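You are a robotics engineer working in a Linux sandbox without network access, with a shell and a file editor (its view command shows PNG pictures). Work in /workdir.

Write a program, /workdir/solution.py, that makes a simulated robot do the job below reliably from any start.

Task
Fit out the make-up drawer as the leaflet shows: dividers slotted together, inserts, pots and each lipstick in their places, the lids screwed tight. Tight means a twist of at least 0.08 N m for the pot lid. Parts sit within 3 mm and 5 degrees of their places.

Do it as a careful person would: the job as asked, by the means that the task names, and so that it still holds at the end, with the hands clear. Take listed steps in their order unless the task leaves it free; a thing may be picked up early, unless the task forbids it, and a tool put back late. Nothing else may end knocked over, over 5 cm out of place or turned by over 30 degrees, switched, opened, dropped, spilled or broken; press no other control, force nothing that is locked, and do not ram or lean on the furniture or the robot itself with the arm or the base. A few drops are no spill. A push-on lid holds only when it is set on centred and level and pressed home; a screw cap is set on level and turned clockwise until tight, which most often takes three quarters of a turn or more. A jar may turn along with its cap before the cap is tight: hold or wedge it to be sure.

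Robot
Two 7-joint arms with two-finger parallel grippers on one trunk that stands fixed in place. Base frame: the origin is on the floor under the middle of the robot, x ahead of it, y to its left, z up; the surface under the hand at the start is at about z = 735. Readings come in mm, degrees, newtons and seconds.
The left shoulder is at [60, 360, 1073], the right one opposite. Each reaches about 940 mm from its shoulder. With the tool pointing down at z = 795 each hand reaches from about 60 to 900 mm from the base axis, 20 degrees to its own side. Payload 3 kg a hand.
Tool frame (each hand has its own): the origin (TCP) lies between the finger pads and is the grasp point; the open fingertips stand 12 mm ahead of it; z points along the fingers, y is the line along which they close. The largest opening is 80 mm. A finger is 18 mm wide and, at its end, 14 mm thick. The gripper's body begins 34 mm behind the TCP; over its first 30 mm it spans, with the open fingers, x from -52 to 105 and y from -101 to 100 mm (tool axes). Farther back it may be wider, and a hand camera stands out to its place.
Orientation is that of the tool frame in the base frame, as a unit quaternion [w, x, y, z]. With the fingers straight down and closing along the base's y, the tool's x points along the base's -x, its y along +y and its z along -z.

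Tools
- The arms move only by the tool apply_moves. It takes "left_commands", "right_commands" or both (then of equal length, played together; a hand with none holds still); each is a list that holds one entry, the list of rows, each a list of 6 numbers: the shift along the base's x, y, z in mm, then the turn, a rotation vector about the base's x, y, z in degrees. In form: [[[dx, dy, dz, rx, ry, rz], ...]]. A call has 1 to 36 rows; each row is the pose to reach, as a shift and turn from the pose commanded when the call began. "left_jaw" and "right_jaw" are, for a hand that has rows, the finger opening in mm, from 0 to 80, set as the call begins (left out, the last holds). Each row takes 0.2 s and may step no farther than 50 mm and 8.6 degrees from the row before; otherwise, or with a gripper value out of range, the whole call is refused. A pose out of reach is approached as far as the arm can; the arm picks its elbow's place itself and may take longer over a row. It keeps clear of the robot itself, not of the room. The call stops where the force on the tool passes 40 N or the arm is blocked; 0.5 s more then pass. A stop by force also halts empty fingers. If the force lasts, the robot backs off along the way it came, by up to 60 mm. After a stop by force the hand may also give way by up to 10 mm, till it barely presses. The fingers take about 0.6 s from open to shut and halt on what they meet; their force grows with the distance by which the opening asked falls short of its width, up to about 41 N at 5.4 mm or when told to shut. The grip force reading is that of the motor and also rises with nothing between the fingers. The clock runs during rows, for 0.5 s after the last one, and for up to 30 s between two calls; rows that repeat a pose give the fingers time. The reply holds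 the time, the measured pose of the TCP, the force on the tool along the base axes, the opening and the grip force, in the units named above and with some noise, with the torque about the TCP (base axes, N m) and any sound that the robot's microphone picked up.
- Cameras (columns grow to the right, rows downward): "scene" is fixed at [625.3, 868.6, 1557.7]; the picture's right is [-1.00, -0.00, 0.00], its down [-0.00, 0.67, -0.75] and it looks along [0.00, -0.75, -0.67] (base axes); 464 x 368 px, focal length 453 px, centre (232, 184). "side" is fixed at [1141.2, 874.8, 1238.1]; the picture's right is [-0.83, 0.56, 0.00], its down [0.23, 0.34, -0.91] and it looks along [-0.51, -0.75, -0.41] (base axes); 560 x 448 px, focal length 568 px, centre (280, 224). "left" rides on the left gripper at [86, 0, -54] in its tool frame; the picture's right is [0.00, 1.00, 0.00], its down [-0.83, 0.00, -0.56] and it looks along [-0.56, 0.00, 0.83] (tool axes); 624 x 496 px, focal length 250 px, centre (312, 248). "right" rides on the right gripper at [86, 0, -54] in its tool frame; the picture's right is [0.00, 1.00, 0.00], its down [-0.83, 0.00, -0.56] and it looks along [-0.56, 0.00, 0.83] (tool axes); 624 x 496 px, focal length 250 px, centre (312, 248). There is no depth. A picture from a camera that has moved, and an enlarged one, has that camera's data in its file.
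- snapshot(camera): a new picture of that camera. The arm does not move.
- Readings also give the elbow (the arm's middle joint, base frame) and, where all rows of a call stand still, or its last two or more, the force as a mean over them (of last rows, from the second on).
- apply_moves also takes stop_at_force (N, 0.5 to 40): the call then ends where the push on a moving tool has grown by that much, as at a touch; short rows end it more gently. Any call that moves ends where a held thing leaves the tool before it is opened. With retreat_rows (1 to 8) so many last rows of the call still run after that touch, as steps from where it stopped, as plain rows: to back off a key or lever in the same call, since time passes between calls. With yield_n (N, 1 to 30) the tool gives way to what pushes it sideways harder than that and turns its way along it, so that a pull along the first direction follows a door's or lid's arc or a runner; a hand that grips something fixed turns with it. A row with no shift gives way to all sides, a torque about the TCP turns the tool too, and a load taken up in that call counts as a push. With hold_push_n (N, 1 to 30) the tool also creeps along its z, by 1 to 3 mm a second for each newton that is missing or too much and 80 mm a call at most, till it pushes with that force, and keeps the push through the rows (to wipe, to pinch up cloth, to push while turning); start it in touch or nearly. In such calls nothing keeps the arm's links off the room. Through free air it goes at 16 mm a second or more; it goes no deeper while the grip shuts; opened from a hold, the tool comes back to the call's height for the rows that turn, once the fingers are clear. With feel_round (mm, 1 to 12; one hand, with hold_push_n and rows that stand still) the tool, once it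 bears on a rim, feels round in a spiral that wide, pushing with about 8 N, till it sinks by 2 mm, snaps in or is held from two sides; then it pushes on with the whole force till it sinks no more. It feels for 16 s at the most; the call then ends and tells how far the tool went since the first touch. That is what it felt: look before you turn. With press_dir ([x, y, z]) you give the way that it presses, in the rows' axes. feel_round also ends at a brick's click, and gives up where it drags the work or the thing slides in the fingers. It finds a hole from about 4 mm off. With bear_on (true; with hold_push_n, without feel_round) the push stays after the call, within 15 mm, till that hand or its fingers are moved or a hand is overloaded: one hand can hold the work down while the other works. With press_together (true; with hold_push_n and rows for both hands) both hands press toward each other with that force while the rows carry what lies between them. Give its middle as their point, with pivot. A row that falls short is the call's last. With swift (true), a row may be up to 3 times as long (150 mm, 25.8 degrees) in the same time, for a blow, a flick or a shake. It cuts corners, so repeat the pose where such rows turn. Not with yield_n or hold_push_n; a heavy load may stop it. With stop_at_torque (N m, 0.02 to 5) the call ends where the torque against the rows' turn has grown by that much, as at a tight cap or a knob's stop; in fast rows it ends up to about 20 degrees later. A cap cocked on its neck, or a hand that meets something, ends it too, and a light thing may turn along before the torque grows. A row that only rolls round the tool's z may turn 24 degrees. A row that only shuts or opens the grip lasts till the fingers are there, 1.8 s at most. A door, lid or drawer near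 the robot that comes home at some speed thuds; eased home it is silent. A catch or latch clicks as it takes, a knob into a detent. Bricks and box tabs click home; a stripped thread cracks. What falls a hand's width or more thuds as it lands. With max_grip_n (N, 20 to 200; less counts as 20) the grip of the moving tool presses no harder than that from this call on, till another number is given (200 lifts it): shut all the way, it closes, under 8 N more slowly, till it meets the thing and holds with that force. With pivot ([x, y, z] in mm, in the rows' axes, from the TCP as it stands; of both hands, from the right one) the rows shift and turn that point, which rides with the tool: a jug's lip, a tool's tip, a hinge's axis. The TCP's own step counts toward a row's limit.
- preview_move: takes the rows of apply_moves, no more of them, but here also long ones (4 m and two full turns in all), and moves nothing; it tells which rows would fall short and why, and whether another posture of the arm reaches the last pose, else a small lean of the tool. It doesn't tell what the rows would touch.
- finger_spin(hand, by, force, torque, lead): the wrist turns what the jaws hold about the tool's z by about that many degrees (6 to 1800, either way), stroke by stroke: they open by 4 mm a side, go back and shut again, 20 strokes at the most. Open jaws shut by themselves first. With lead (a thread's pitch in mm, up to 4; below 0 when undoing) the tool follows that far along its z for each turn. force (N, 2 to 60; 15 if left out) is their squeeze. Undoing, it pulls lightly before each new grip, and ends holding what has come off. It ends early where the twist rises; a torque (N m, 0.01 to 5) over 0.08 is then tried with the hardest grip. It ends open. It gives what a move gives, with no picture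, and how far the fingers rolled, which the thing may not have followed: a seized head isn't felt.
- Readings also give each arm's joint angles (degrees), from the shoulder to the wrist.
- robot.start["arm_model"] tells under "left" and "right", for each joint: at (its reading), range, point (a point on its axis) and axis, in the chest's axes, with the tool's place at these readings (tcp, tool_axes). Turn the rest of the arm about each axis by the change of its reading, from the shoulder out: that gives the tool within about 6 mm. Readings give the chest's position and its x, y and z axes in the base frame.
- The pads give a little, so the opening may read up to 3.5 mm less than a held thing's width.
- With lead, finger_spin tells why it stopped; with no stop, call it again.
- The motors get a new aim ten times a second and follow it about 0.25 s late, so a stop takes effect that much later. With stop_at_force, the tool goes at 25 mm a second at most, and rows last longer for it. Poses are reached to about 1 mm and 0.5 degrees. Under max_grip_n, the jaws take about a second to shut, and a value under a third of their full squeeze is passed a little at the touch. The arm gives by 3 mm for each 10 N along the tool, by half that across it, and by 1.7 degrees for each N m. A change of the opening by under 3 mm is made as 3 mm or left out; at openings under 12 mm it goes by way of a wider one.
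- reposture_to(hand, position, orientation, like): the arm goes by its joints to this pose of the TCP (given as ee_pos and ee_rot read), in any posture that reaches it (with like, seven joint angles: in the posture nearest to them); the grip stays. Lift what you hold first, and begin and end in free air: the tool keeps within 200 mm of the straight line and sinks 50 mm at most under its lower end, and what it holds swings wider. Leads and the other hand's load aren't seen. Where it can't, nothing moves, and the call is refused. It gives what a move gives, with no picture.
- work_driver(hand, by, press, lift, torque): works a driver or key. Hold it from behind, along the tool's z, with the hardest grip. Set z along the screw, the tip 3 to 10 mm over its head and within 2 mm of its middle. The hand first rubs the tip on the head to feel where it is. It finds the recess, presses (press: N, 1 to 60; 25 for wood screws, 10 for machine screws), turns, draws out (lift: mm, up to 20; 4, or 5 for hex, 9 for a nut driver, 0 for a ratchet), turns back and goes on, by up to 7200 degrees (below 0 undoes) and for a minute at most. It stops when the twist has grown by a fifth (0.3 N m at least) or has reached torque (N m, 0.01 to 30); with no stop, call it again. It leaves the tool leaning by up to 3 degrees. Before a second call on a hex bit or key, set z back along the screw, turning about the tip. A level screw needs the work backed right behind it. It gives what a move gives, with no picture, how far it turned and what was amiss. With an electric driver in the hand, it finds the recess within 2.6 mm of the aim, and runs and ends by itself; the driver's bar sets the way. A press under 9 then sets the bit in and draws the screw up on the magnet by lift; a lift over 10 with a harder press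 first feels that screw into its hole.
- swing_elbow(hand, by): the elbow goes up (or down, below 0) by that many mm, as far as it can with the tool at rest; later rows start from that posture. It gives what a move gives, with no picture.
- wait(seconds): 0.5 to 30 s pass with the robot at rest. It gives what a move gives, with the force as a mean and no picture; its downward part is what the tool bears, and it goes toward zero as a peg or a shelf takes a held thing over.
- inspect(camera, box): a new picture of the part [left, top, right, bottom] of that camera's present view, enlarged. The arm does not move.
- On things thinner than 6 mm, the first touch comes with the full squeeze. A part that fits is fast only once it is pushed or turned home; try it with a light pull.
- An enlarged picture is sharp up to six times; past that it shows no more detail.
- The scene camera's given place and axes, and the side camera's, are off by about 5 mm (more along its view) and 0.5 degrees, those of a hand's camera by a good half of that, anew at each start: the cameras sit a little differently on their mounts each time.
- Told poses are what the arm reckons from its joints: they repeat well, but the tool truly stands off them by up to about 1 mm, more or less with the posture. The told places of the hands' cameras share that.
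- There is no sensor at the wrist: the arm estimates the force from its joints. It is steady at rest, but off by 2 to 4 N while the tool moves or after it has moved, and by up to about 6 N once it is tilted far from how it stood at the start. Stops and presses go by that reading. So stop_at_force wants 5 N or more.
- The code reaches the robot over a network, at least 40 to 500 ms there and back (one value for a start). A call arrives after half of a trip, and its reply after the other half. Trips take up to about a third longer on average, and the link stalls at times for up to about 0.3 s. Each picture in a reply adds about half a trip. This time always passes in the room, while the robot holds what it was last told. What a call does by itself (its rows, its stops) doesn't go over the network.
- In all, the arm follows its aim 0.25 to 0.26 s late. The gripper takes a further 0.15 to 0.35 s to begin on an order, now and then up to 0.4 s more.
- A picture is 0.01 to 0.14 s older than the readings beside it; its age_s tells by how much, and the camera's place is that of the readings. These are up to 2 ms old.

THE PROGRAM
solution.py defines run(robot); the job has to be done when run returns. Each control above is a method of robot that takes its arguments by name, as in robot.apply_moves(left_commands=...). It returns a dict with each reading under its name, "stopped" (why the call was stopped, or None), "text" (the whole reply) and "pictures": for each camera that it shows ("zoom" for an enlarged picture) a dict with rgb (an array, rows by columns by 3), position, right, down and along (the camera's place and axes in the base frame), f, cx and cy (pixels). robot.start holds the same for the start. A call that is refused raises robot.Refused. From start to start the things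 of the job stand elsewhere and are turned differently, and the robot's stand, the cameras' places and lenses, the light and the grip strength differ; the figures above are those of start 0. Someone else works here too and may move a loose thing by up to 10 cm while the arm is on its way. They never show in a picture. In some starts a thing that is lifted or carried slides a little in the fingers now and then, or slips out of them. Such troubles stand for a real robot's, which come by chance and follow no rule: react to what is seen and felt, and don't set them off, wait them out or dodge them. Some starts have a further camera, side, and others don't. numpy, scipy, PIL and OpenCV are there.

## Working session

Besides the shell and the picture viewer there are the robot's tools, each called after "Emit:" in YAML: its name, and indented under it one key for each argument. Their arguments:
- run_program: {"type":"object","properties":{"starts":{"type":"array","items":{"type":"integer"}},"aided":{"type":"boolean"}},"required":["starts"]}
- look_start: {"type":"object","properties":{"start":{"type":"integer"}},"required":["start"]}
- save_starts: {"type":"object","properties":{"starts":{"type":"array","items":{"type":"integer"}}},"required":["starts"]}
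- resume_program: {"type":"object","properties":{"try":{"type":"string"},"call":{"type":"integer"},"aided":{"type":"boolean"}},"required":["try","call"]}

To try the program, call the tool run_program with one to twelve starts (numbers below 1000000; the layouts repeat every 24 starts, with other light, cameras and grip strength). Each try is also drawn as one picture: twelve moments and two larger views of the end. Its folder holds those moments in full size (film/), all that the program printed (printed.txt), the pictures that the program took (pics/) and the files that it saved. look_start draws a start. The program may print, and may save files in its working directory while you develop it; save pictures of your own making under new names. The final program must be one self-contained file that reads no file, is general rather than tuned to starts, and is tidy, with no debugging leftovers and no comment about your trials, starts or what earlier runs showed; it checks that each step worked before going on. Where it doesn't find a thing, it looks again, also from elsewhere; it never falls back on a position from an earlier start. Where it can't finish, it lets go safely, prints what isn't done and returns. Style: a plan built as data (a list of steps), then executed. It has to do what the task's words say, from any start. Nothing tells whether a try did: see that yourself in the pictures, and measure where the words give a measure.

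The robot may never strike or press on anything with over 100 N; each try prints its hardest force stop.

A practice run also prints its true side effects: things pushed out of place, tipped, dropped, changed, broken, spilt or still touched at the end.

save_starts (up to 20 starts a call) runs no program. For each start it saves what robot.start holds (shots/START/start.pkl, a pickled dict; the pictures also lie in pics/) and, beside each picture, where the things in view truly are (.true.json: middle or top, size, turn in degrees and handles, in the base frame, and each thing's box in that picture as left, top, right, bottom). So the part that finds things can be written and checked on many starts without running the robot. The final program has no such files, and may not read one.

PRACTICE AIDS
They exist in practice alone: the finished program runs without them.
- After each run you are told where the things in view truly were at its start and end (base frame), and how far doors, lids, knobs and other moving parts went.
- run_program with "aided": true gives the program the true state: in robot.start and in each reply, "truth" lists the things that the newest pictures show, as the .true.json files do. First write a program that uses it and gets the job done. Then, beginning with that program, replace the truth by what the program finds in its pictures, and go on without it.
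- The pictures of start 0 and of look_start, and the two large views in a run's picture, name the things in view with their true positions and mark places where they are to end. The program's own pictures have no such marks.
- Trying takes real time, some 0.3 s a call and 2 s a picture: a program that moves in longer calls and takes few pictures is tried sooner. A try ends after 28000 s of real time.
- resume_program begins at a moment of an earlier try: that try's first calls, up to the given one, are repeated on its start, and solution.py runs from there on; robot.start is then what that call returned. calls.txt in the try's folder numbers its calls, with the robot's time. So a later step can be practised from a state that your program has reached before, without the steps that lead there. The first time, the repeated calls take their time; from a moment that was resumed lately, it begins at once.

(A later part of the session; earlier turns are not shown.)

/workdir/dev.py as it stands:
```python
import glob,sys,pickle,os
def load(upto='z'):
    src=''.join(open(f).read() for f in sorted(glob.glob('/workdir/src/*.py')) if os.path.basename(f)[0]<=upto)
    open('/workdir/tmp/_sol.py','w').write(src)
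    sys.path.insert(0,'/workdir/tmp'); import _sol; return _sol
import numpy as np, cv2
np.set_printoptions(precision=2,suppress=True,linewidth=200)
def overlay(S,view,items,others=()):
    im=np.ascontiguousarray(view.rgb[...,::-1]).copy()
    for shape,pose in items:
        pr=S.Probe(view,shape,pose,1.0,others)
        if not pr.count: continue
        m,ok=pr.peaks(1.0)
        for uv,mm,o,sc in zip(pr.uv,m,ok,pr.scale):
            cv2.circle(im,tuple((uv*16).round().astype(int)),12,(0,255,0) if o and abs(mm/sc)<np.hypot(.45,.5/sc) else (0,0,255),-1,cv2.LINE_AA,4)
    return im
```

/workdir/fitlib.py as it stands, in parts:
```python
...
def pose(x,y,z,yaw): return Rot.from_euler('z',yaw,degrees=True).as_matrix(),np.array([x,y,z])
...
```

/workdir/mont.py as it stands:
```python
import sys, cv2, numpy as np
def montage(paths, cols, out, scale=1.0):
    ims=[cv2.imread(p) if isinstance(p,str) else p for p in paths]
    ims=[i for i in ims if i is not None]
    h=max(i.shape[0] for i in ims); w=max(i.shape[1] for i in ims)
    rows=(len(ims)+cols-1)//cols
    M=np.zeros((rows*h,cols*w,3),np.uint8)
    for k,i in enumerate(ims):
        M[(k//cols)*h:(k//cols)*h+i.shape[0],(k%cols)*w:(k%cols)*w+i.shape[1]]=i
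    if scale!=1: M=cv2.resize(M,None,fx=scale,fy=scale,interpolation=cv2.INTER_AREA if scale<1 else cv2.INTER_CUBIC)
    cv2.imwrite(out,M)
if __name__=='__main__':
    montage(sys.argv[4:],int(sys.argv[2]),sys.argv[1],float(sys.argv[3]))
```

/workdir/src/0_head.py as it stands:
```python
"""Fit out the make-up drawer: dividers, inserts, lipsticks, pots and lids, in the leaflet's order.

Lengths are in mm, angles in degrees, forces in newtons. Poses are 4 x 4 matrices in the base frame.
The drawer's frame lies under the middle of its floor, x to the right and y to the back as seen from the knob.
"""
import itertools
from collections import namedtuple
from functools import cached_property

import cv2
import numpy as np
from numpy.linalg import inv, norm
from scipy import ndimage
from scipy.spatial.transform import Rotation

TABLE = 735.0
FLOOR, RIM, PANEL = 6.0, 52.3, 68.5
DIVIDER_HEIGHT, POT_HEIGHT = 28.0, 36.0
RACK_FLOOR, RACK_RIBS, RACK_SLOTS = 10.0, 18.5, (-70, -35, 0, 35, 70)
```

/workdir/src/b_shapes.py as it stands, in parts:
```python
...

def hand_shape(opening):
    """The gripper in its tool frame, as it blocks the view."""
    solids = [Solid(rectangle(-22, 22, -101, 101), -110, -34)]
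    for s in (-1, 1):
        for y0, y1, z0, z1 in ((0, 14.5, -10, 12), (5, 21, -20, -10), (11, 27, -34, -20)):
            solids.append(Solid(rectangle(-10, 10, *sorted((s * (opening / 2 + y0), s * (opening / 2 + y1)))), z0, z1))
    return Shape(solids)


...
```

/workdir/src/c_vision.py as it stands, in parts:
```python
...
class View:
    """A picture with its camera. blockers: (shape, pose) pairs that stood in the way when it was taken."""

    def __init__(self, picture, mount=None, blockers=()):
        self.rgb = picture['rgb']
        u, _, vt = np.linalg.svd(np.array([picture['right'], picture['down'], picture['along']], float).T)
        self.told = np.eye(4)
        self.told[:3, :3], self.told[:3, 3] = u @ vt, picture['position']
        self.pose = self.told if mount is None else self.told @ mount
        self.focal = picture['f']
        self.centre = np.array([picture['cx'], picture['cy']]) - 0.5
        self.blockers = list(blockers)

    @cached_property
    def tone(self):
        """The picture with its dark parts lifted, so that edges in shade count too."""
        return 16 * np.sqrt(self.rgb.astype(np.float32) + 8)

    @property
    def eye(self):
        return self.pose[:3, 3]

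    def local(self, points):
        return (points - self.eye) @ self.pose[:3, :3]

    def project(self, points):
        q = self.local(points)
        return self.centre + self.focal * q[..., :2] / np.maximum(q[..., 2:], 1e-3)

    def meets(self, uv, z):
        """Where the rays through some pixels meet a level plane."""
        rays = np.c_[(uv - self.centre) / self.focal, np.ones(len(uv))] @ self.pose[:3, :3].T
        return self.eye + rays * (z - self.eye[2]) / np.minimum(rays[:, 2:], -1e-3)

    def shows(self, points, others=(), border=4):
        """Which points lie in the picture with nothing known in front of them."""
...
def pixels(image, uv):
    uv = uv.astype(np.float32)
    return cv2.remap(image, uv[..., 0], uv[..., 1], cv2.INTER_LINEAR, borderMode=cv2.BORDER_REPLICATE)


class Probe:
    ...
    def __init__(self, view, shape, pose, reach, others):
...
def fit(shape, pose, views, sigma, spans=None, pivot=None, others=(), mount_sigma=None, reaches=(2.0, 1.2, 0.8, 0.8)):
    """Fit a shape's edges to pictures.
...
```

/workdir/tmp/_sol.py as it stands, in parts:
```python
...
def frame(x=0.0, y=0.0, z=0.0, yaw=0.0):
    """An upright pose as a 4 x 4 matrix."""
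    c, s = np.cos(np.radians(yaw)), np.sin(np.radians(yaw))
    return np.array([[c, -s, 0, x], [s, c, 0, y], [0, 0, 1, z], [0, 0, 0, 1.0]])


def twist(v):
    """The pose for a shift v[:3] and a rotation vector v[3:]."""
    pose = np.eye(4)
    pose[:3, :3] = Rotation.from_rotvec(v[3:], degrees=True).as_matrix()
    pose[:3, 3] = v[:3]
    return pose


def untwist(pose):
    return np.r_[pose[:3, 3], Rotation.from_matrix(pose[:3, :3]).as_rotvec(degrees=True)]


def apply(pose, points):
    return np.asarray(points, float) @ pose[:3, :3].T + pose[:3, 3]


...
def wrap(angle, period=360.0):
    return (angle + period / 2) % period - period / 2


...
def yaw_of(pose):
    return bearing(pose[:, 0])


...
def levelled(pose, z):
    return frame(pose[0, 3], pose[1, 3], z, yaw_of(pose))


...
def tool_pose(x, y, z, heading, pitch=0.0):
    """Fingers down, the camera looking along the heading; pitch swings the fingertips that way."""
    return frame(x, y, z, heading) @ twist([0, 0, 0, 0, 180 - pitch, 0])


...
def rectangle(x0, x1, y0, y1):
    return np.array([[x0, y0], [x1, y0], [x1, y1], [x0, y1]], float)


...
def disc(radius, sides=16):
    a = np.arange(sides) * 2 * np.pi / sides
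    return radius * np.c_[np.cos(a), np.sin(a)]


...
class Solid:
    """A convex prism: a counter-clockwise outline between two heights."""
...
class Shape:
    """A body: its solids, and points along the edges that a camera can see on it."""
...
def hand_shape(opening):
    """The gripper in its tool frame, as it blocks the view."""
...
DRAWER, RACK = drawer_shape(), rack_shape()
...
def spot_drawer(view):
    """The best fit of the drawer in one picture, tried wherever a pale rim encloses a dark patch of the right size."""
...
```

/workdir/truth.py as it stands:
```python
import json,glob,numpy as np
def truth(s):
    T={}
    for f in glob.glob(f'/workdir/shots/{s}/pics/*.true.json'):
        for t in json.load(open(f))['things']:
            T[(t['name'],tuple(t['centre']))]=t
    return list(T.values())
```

View /workdir/tmp/a.png

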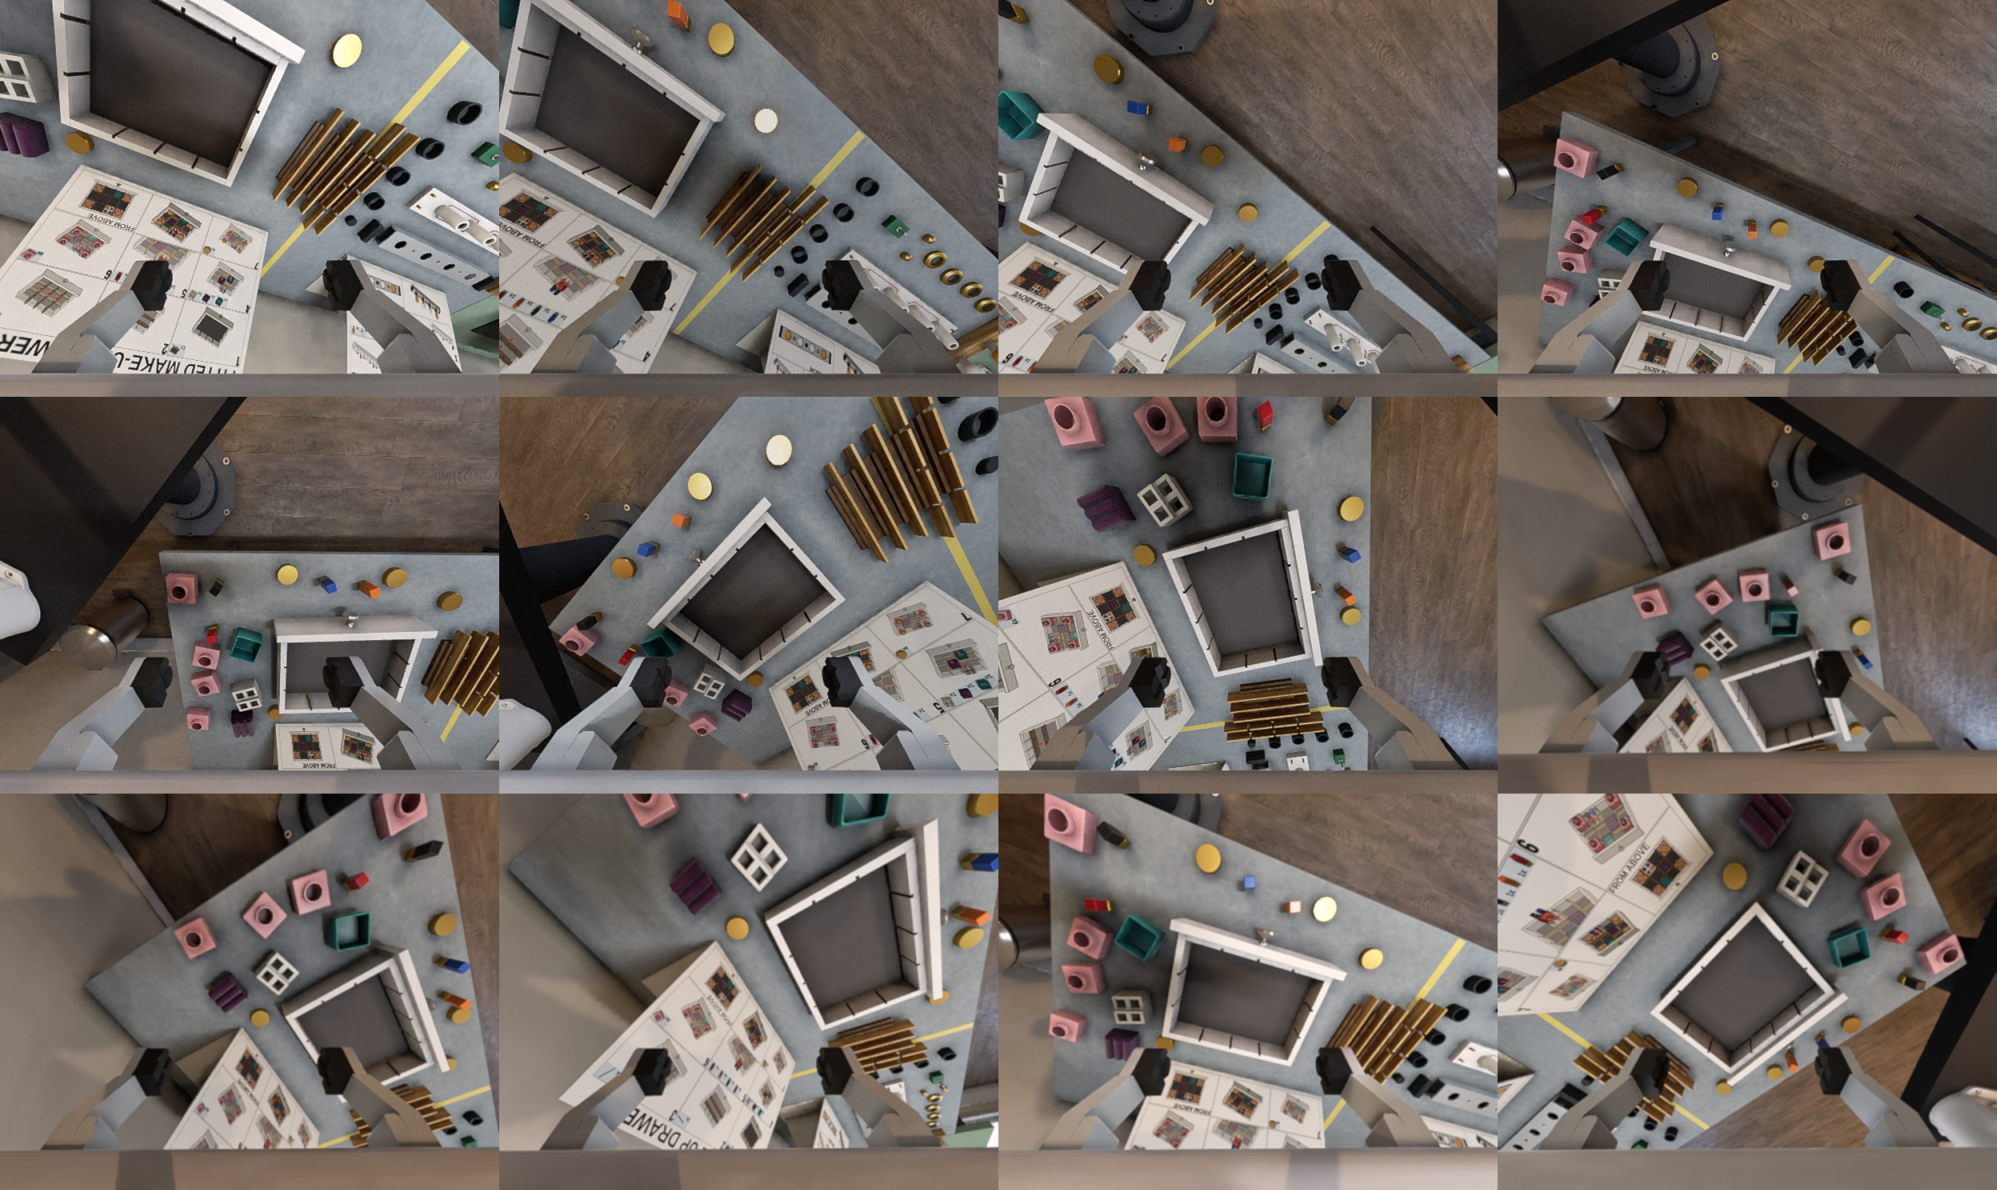

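```bash
cd /workdir && cat >> dev.py <<'E'
def load_views(S,path):
    out=[]
    for d in pickle.load(open(path,'rb')):
        T=d['told']; v=S.View(dict(rgb=d['rgb'],position=T[:3,3],right=T[:3,0],down=T[:3,1],along=T[:3,2],f=d['f'],cx=d['centre'][0]+.5,cy=d['centre'][1]+.5),None,[(S.hand_shape(d['width']),d['tool'])])
        v.side=d['side']; out.append(v)
    return out
def calib(S,V,s,quiet=True):
    D=S.spot_drawer(S.View(pickle.load(open(f'/workdir/shots/{s%24}/start.pkl','rb'))['pictures']['scene'])).pose
    D=S.levelled(D,735)
    D=S.fit(S.DRAWER,D,V,[10,10,0,0,0,3],spans=[20,20,0,0,0,3],reaches=(6,4)).pose
    for side in ('left','right'):
        W=[v for v in V if v.side==side]
        if not W: continue
        f=S.fit(S.DRAWER,D,W,[3,3,0,0,0,1],mount_sigma=[3,3,3,.4,.4,.4],reaches=(7,5,3,2,1.5,1.2))
        if not quiet: print(s,side,len(W),f.pose[:3,3],round(S.yaw_of(f.pose),2),round(f.score,2),S.untwist(np.linalg.inv(W[0].told)@W[0].pose))
        D=f.pose
    return D
E
cat > t2.py <<'E'
from dev import *; S=load()
from truth import truth
from mont import montage
for s in (0,2,12):
    V=load_views(S,f'runs/013_start{s}/survey.pkl'); D=calib(S,V,s,False)
    t=truth(s)[0]; print('  true',(S.frame(*t['centre'][:2],735,t['yaw'])@S.frame(0,20.7))[:3,3],t['yaw'])
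    if s==0:
        montage([V[k].rgb[...,::-1] for k in (9,11)]+[pickle.load(open(f'shots/{s}/start.pkl','rb'))['pictures'][c]['rgb'][...,::-1] for c in ('scene','side')],2,'tmp/a.png',1.5)
E
python3 t2.py
```

```text
0 left 7 [674.35  44.74 735.  ] -132.2 0.82 [ 1.35 -1.49 -0.62 -0.03 -0.18  0.16]
0 right 5 [675.11  43.41 735.  ] -131.89 0.35 [14.41 -3.63 -1.86 -0.64 -1.32 -0.75]
  true [673.38  44.15 735.  ] -132.0
2 left 1 [ 559.89 -512.7   735.  ] -175.59 0.84 [ 0.23  1.65 -3.69 -0.07 -0.15 -0.21]
2 right 10 [ 559.21 -512.1   735.  ] -175.84 0.88 [ 0.49 -0.05  2.21  0.18 -0.27  0.15]
  true [ 560.44 -512.65  735.  ] -176.0
12 left 9 [523.22 458.59 735.  ] 80.09 0.6 [-1.64 -2.92  0.51 -0.26  0.13 -0.32]
12 right 2 [523.41 456.76 735.  ] 80.12 0.74 [-1.88  0.6  -3.31 -0.1  -0.33 -0.03]
  true [522.61 457.59 735.  ] 80.0
```

View /workdir/tmp/a.png

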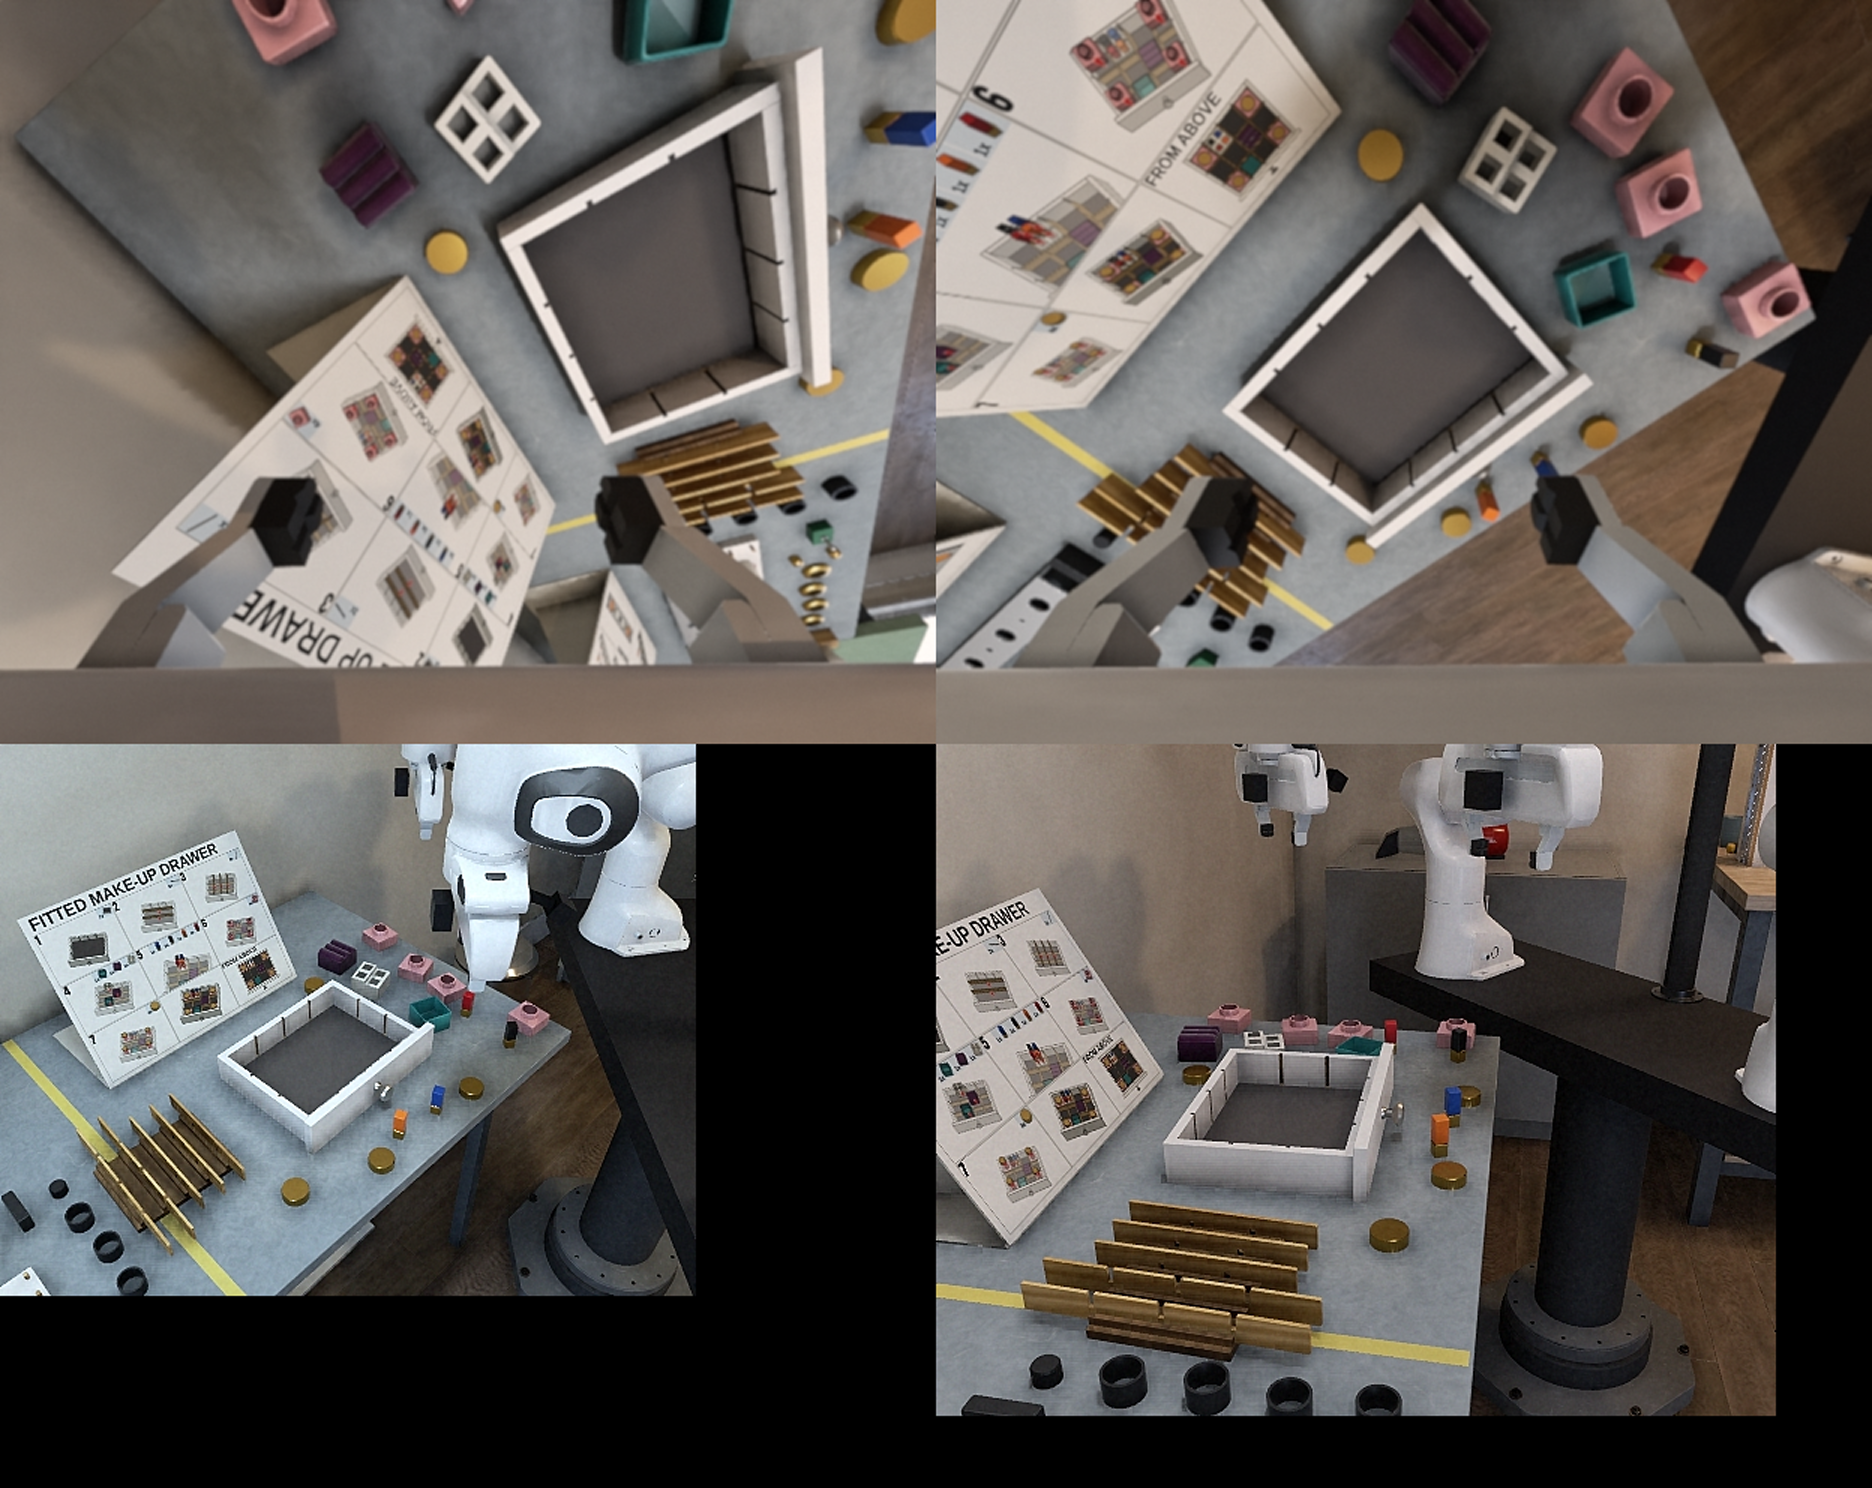

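```bash
cd /workdir && python3 - <<'E'
s=open('src/0_head.py').read()
s=s.replace('from scipy import ndimage\n','from scipy import ndimage\nfrom scipy.optimize import least_squares\n')
open('src/0_head.py','w').write(s)
s=open('src/c_vision.py').read()
s+='''

def calibrate(views, drawer, others=()):
    """Fit the drawer together with the mount of the camera that took the views. Gives the fit and the mount."""
    singles = [(v, fit(DRAWER, drawer, [v], [5, 5, 5, 0, 0, 1], [20, 20, 0, 0, 0, 2], others=others, reaches=(4, 3, 2)))
               for v in views]
    points = DRAWER.points[::40]
    sightings = [(v, v.local(apply(f.pose, points))) for v, f in singles if f.score > 0.5 and f.count > 200]

    def misses(p):
        errors = [p[:6] / MOUNT_SIGMA / 3, p[6:] / 100]
        for view, seen in sightings:
            q = apply(inv(view.told @ twist(p[:6])) @ drawer @ frame(p[6], p[7], 0, p[8]), points)
            errors.append(np.cross(q, seen / norm(seen, axis=1, keepdims=True)).ravel() / len(points) ** 0.5)
        return np.concatenate(errors)

    p = least_squares(misses, np.zeros(9), loss='soft_l1', f_scale=0.3).x
    for view in views:
        view.pose = view.told @ twist(p[:6])
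    found = fit(DRAWER, drawer @ frame(p[6], p[7], 0, p[8]), views, [3, 3, 0, 0, 0, 1], others=others,
                mount_sigma=MOUNT_SIGMA / 2, reaches=(2.5, 1.5, 1.0, 0.8, 0.8))
    return found, inv(views[0].told) @ views[0].pose
'''
open('src/c_vision.py','w').write(s)
s=open('src/0_head.py').read()
s+='MOUNT_SIGMA = np.array([3, 3, 3, 0.35, 0.35, 0.35])\n'
open('src/0_head.py','w').write(s)
s=open('dev.py').read()
s=s[:s.index('    D=S.levelled(D,735)')]+'''    D=S.levelled(D,735)
    for side in ('left','right'):
        W=[v for v in V if v.side==side]
        if not W: continue
        f,m=S.calibrate(W,D)
        if not quiet: print(s,side,len(W),f.pose[:3,3],round(S.yaw_of(f.pose),2),round(f.score,2),S.untwist(m))
        D=f.pose
    return D
'''
open('dev.py','w').write(s)
E
cat >> t2.py <<'E'
from scipy.optimize import least_squares
v=S.View(pickle.load(open('shots/0/start.pkl','rb'))['pictures']['scene'])
uv=(np.array([(18,918),(235,831),(297,975),(111,1088)])-[0,744])/1.5
def r(p):
    w,l,a=p[3:]; a=np.radians(a); P=[(-w,l*np.sin(a),l*np.cos(a)+2),(w,l*np.sin(a),l*np.cos(a)+2),(w,0,2),(-w,0,2)]
    return (v.project(S.apply(S.frame(p[0],p[1],735,p[2]),P))-uv).ravel()
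o=least_squares(r,[800,-100,-135,200,300,25]); print(o.x,o.fun)
E
python3 t2.py
```

```text
0 left 7 [674.35  44.74 735.  ] -132.2 0.82 [ 1.36 -1.49 -0.62 -0.04 -0.18  0.16]
0 right 5 [675.55  42.6  735.  ] -132.22 0.6 [ 1.13  1.   -5.43  0.01  0.51  0.05]
  true [673.38  44.15 735.  ] -132.0
2 left 1 [ 560.4  -514.35  735.  ] -175.66 0.85 [ 0.18  2.79 -2.6  -0.07 -0.09 -0.11]
2 right 10 [ 559.2  -512.11  735.  ] -175.84 0.88 [ 0.49 -0.07  2.21  0.17 -0.27  0.15]
  true [ 560.44 -512.65  735.  ] -176.0
12 left 9 [523.23 458.58 735.  ] 80.09 0.6 [-1.65 -2.89  0.52 -0.26  0.14 -0.32]
12 right 2 [523.39 456.66 735.  ] 80.16 0.74 [-2.57  0.73 -3.61 -0.07 -0.26 -0.03]
  true [522.61 457.59 735.  ] 80.0
[ 867.96  -32.47 -134.49  205.7   296.31   30.62] [ 0.06  0.75 -0.2  -0.82  0.26  0.71 -0.11 -0.67]
```

```bash
cd /workdir && cat > t3.py <<'E'
from dev import *; S=load()
from truth import truth
import colorsys
rows={}
def top(name,t):
    r=np.random.RandomState(0)
    if 'lipstick' in name and 'stand' not in name: return np.c_[r.uniform(-3,3,(20,2)),r.uniform(30,47,20)]
    if 'pot' in name: return np.c_[S.disc(22,20),np.full(20,24)]
    if 'stand' in name: return np.array([(x,26,39) for x in range(-24,25,4)]+[(0,y,39) for y in range(2,25,4)])
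    if 'divider' in name: return np.array([(x,0,20+10) for x in range(-90,91,9)])
    return np.c_[r.uniform(-18,18,(20,2)),np.full(20,30)]
for s in range(24):
    st=pickle.load(open(f'shots/{s}/start.pkl','rb'))
    for c in ('left','right'):
        v=S.View(st['pictures'][c]); q=st[c+'_ee_pos']; tool=S.tool_pose(*q,0); v.blockers=[(S.hand_shape(80),tool)]
        T=truth(s); t=T[0]; D=S.frame(*t['centre'][:2],735,t['yaw'])@S.frame(0,20.7)
        f=S.fit(S.DRAWER,D,[v],[5,5,5,0,0,1],[12,12,0,0,0,1],reaches=(4,3,2))
        if f.score<.5 or f.count<200: continue
        v.pose=D@np.linalg.inv(f.pose)@v.pose
        rim=S.apply(D,[(x,100,52.3) for x in range(-120,121,10)]+[(k*132,y,52.3) for y in range(-90,91,10) for k in(-1,1)]); rim=rim[v.shows(rim)]
        if len(rim)<5: continue
        col=lambda P: np.median(S.pixels(v.rgb,v.project(P)[None])[0],0).astype(float)
        w=col(rim); rows.setdefault('rim',[]).append(np.r_[w,w])
        P=S.apply(D,[(x,y,6) for x in(-30,0,30) for y in(-30,0,30)]); P=P[v.shows(P)]
        if len(P): rows.setdefault('floor',[]).append(np.r_[col(P),w])
        P=S.apply(D,[(x,y,0) for x in(-100,-50,0,50,100) for y in(-175,)]); P=P[v.shows(P,[(S.DRAWER,D)])]
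        if len(P)>2: rows.setdefault('table',[]).append(np.r_[col(P),w])
        for t in T[1:]:
            P=S.apply(S.frame(*t['centre'][:2],735,t['yaw']),top(t['name'],t))
            if v.shows(P,[(S.DRAWER,D)]).all() and np.linalg.norm(P[0]-v.eye)<550: rows.setdefault(t['name'],[]).append(np.r_[col(P),w])
im=np.full((900,1800,3),255,np.uint8)
for n,r in rows.items():
    r=np.array(r); c=r[:,:3]; w=r[:,3:]
    b=c/w if n!='rim' else c/200
    hsv=np.array([colorsys.rgb_to_hsv(*x) for x in b]); h=(hsv[:,0]*360-np.median(hsv[:,0]*360)+180)%360-180+np.median(hsv[:,0]*360)
    print(f'{n:16s} n={len(r):3d} H',np.percentile(h,[0,5,50,95,100]).round(),'S',np.percentile(hsv[:,1],[0,5,50,95,100]),'V',np.percentile(hsv[:,2],[0,5,50,95,100]))
E
python3 t3.py
```

```text
rim              n= 48 H [  0.  11. 161. 220. 253.] S [0.   0.01 0.03 0.11 0.14] V [0.98 1.01 1.16 1.27 1.27]
floor            n= 48 H [206. 224. 344. 388. 406.] S [0.01 0.02 0.04 0.09 0.11] V [0.3  0.31 0.39 0.46 0.88]
table            n= 42 H [ 39.  84. 201. 217. 375.] S [0.03 0.03 0.09 0.13 0.16] V [0.39 0.41 0.66 0.77 0.79]
short divider    n= 61 H [30. 31. 34. 39. 41.] S [0.33 0.45 0.69 0.82 0.91] V [0.23 0.24 0.35 0.67 0.83]
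pin caddy        n= 29 H [173. 177. 186. 192. 193.] S [0.21 0.25 0.49 0.81 0.84] V [0.12 0.16 0.3  0.54 0.57]
red lipstick     n= 22 H [348. 354. 357. 358. 359.] S [0.14 0.38 0.78 0.81 0.82] V [0.31 0.35 0.72 0.98 1.03]
orange lipstick  n= 22 H [13. 18. 22. 28. 29.] S [0.17 0.56 0.76 0.85 0.87] V [0.46 0.49 0.88 1.   1.03]
black lipstick   n= 19 H [ 86. 141. 217. 377. 387.] S [0.03 0.04 0.12 0.19 0.21] V [0.07 0.08 0.14 0.73 0.91]
blue lipstick    n= 24 H [221. 222. 223. 225. 225.] S [0.66 0.67 0.74 0.78 0.78] V [0.26 0.28 0.54 0.74 0.87]
square pot       n= 36 H [341. 346. 353. 362. 364.] S [0.09 0.13 0.23 0.3  0.31] V [0.74 0.76 0.85 0.94 0.95]
lipstick stand   n= 26 H [ 33.  38.  48.  67. 129.] S [0.01 0.01 0.03 0.08 0.08] V [0.72 0.83 0.95 1.   1.  ]
ring pad         n= 30 H [288. 292. 306. 321. 323.] S [0.3  0.32 0.42 0.5  0.53] V [0.2  0.22 0.28 0.32 0.33]
long divider     n= 28 H [32. 32. 34. 40. 43.] S [0.36 0.44 0.75 0.88 0.93] V [0.24 0.25 0.3  0.66 0.86]
```

```bash
cd /workdir && python3 - <<'E'
s=open('src/c_vision.py').read()
s=s.replace('''    def __init__(self, picture, mount=None, blockers=()):
        self.rgb = picture['rgb']
''','''    def __init__(self, picture, mount=None, white=255.0):
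        self.rgb, self.white = picture['rgb'], white
''').replace('self.blockers = list(blockers)','self.blockers = []')
s=s.replace('''    @property
    def eye(self):''','''    @cached_property
    def hsv(self):
        return cv2.split(cv2.cvtColor((self.rgb / self.white).astype(np.float32), cv2.COLOR_RGB2HSV))

    def likeness(self, colour):
        """How much each pixel looks like a colour, from 0 to 1."""
        (hue, width), saturations, values = COLOURS[colour]
        h, s, v = self.hsv
        like = np.clip(2.5 - 2 * abs(wrap(h - hue)) / width, 0, 1)
        for channel, (low, high) in ((s, saturations), (v, values)):
            like *= np.clip(np.minimum(channel - low, high - channel) / 0.1 + 0.5, 0, 1)
        return like

    @property
    def eye(self):''')
open('src/c_vision.py','w').write(s)
s=open('src/0_head.py').read()
s+='''
# Hue with its leeway, then the ranges of saturation and value, all after white balance.
COLOURS = {
    'pink': ((353, 24), (0.12, 0.6), (0.3, 2)), 'teal': ((183, 16), (0.25, 2), (0.05, 2)),
    'purple': ((305, 30), (0.22, 2), (0, 0.55)), 'pale': ((0, 400), (-1, 0.16), (0.72, 2)),
    'red': ((356, 10), (0.55, 2), (0.15, 2)), 'orange': ((20, 9), (0.55, 2), (0.3, 2)),
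    'blue': ((223, 14), (0.45, 2), (0.1, 2)), 'black': ((0, 400), (-1, 0.55), (-1, 0.24)),
    'gold': ((45, 13), (0.33, 2), (0.2, 2)), 'wood': ((32, 14), (0.4, 2), (0.05, 2)),
}
'''
open('src/0_head.py','w').write(s)
s=open('src/b_shapes.py').read()
s=s.replace('''def hand_shape(opening):''','''def leaflet_shape():
    """A board that leans back by 30 degrees, its origin under the middle of its lower edge."""
    face = np.array([(-206, 0, 2), (206, 0, 2), (206, 148, 259), (-206, 148, 259)], float)
    steps = [Solid(rectangle(-208, 208, 0.577 * z - 2, 150), 0, z + 20) for z in range(0, 260, 20)]
    shape = Shape(steps, list(zip(face, np.roll(face, -1, 0))), 8.0)
    return shape


def hand_shape(opening):''')
open('src/b_shapes.py','w').write(s)
s=open('dev.py').read()
s=s.replace(",None,[(S.hand_shape(d['width']),d['tool'])])","); v.blockers=[(S.hand_shape(d['width']),d['tool'])]")
open('dev.py','w').write(s)
E
cat > t4.py <<'E'
from dev import *; S=load()
from mont import montage
ims=[]
for s in (0,2,12):
    V=load_views(S,f'runs/013_start{s}/survey.pkl'); D=calib(S,V,s)
    for side in ('left','right'):
        cs=[];fl=[]
        for v in [v for v in V if v.side==side]:
            rim=S.apply(D,[(x,100,52.3) for x in range(-120,121,10)]+[(k*132,y,52.3) for y in range(-90,91,10) for k in(-1,1)]); rim=rim[v.shows(rim)]
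            P=S.apply(D,[(x,y,6) for x in(-30,0,30) for y in(-30,0,30)]); P=P[v.shows(P)]
            col=lambda P: np.median(S.pixels(v.rgb,v.project(P)[None])[0],0).astype(int).tolist()
            if len(rim)>4 and len(P): cs.append(col(rim)); fl.append(col(P))
        print(s,side,cs,'\n     ',fl)
E
python3 t4.py
```

```text
0 left [[201, 192, 184], [184, 181, 179], [219, 215, 211], [207, 203, 200], [209, 204, 202], [176, 167, 162], [211, 207, 205]] 
      [[62, 54, 50], [57, 51, 48], [83, 77, 76], [76, 71, 70], [78, 73, 73], [53, 48, 45], [81, 76, 74]]
0 right [[211, 202, 196], [220, 211, 205], [238, 228, 222], [240, 229, 223], [234, 224, 219]] 
      [[81, 74, 71], [84, 77, 75], [91, 83, 80], [87, 79, 75], [88, 80, 77]]
2 left [[214, 221, 223]] 
      [[82, 84, 85]]
2 right [[226, 230, 227], [226, 229, 227], [219, 223, 221], [226, 229, 227], [194, 196, 191], [230, 233, 230], [212, 216, 213], [215, 218, 216], [228, 231, 229], [211, 214, 213]] 
      [[95, 93, 91], [93, 91, 90], [89, 88, 86], [91, 91, 88], [75, 73, 70], [84, 84, 81], [88, 87, 85], [89, 88, 86], [77, 77, 75], [86, 86, 84]]
12 left [[208, 194, 181], [210, 195, 180], [196, 185, 175], [220, 207, 197], [227, 216, 207], [206, 195, 188], [227, 217, 208], [204, 191, 180], [229, 219, 211]] 
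      [[57, 50, 44], [63, 57, 52], [52, 47, 44], [65, 58, 53], [69, 61, 57], [61, 56, 51], [63, 54, 49], [52, 43, 36], [69, 60, 58]]
12 right [[208, 200, 190], [216, 206, 198]] 
      [[59, 54, 51], [61, 56, 53]]
```

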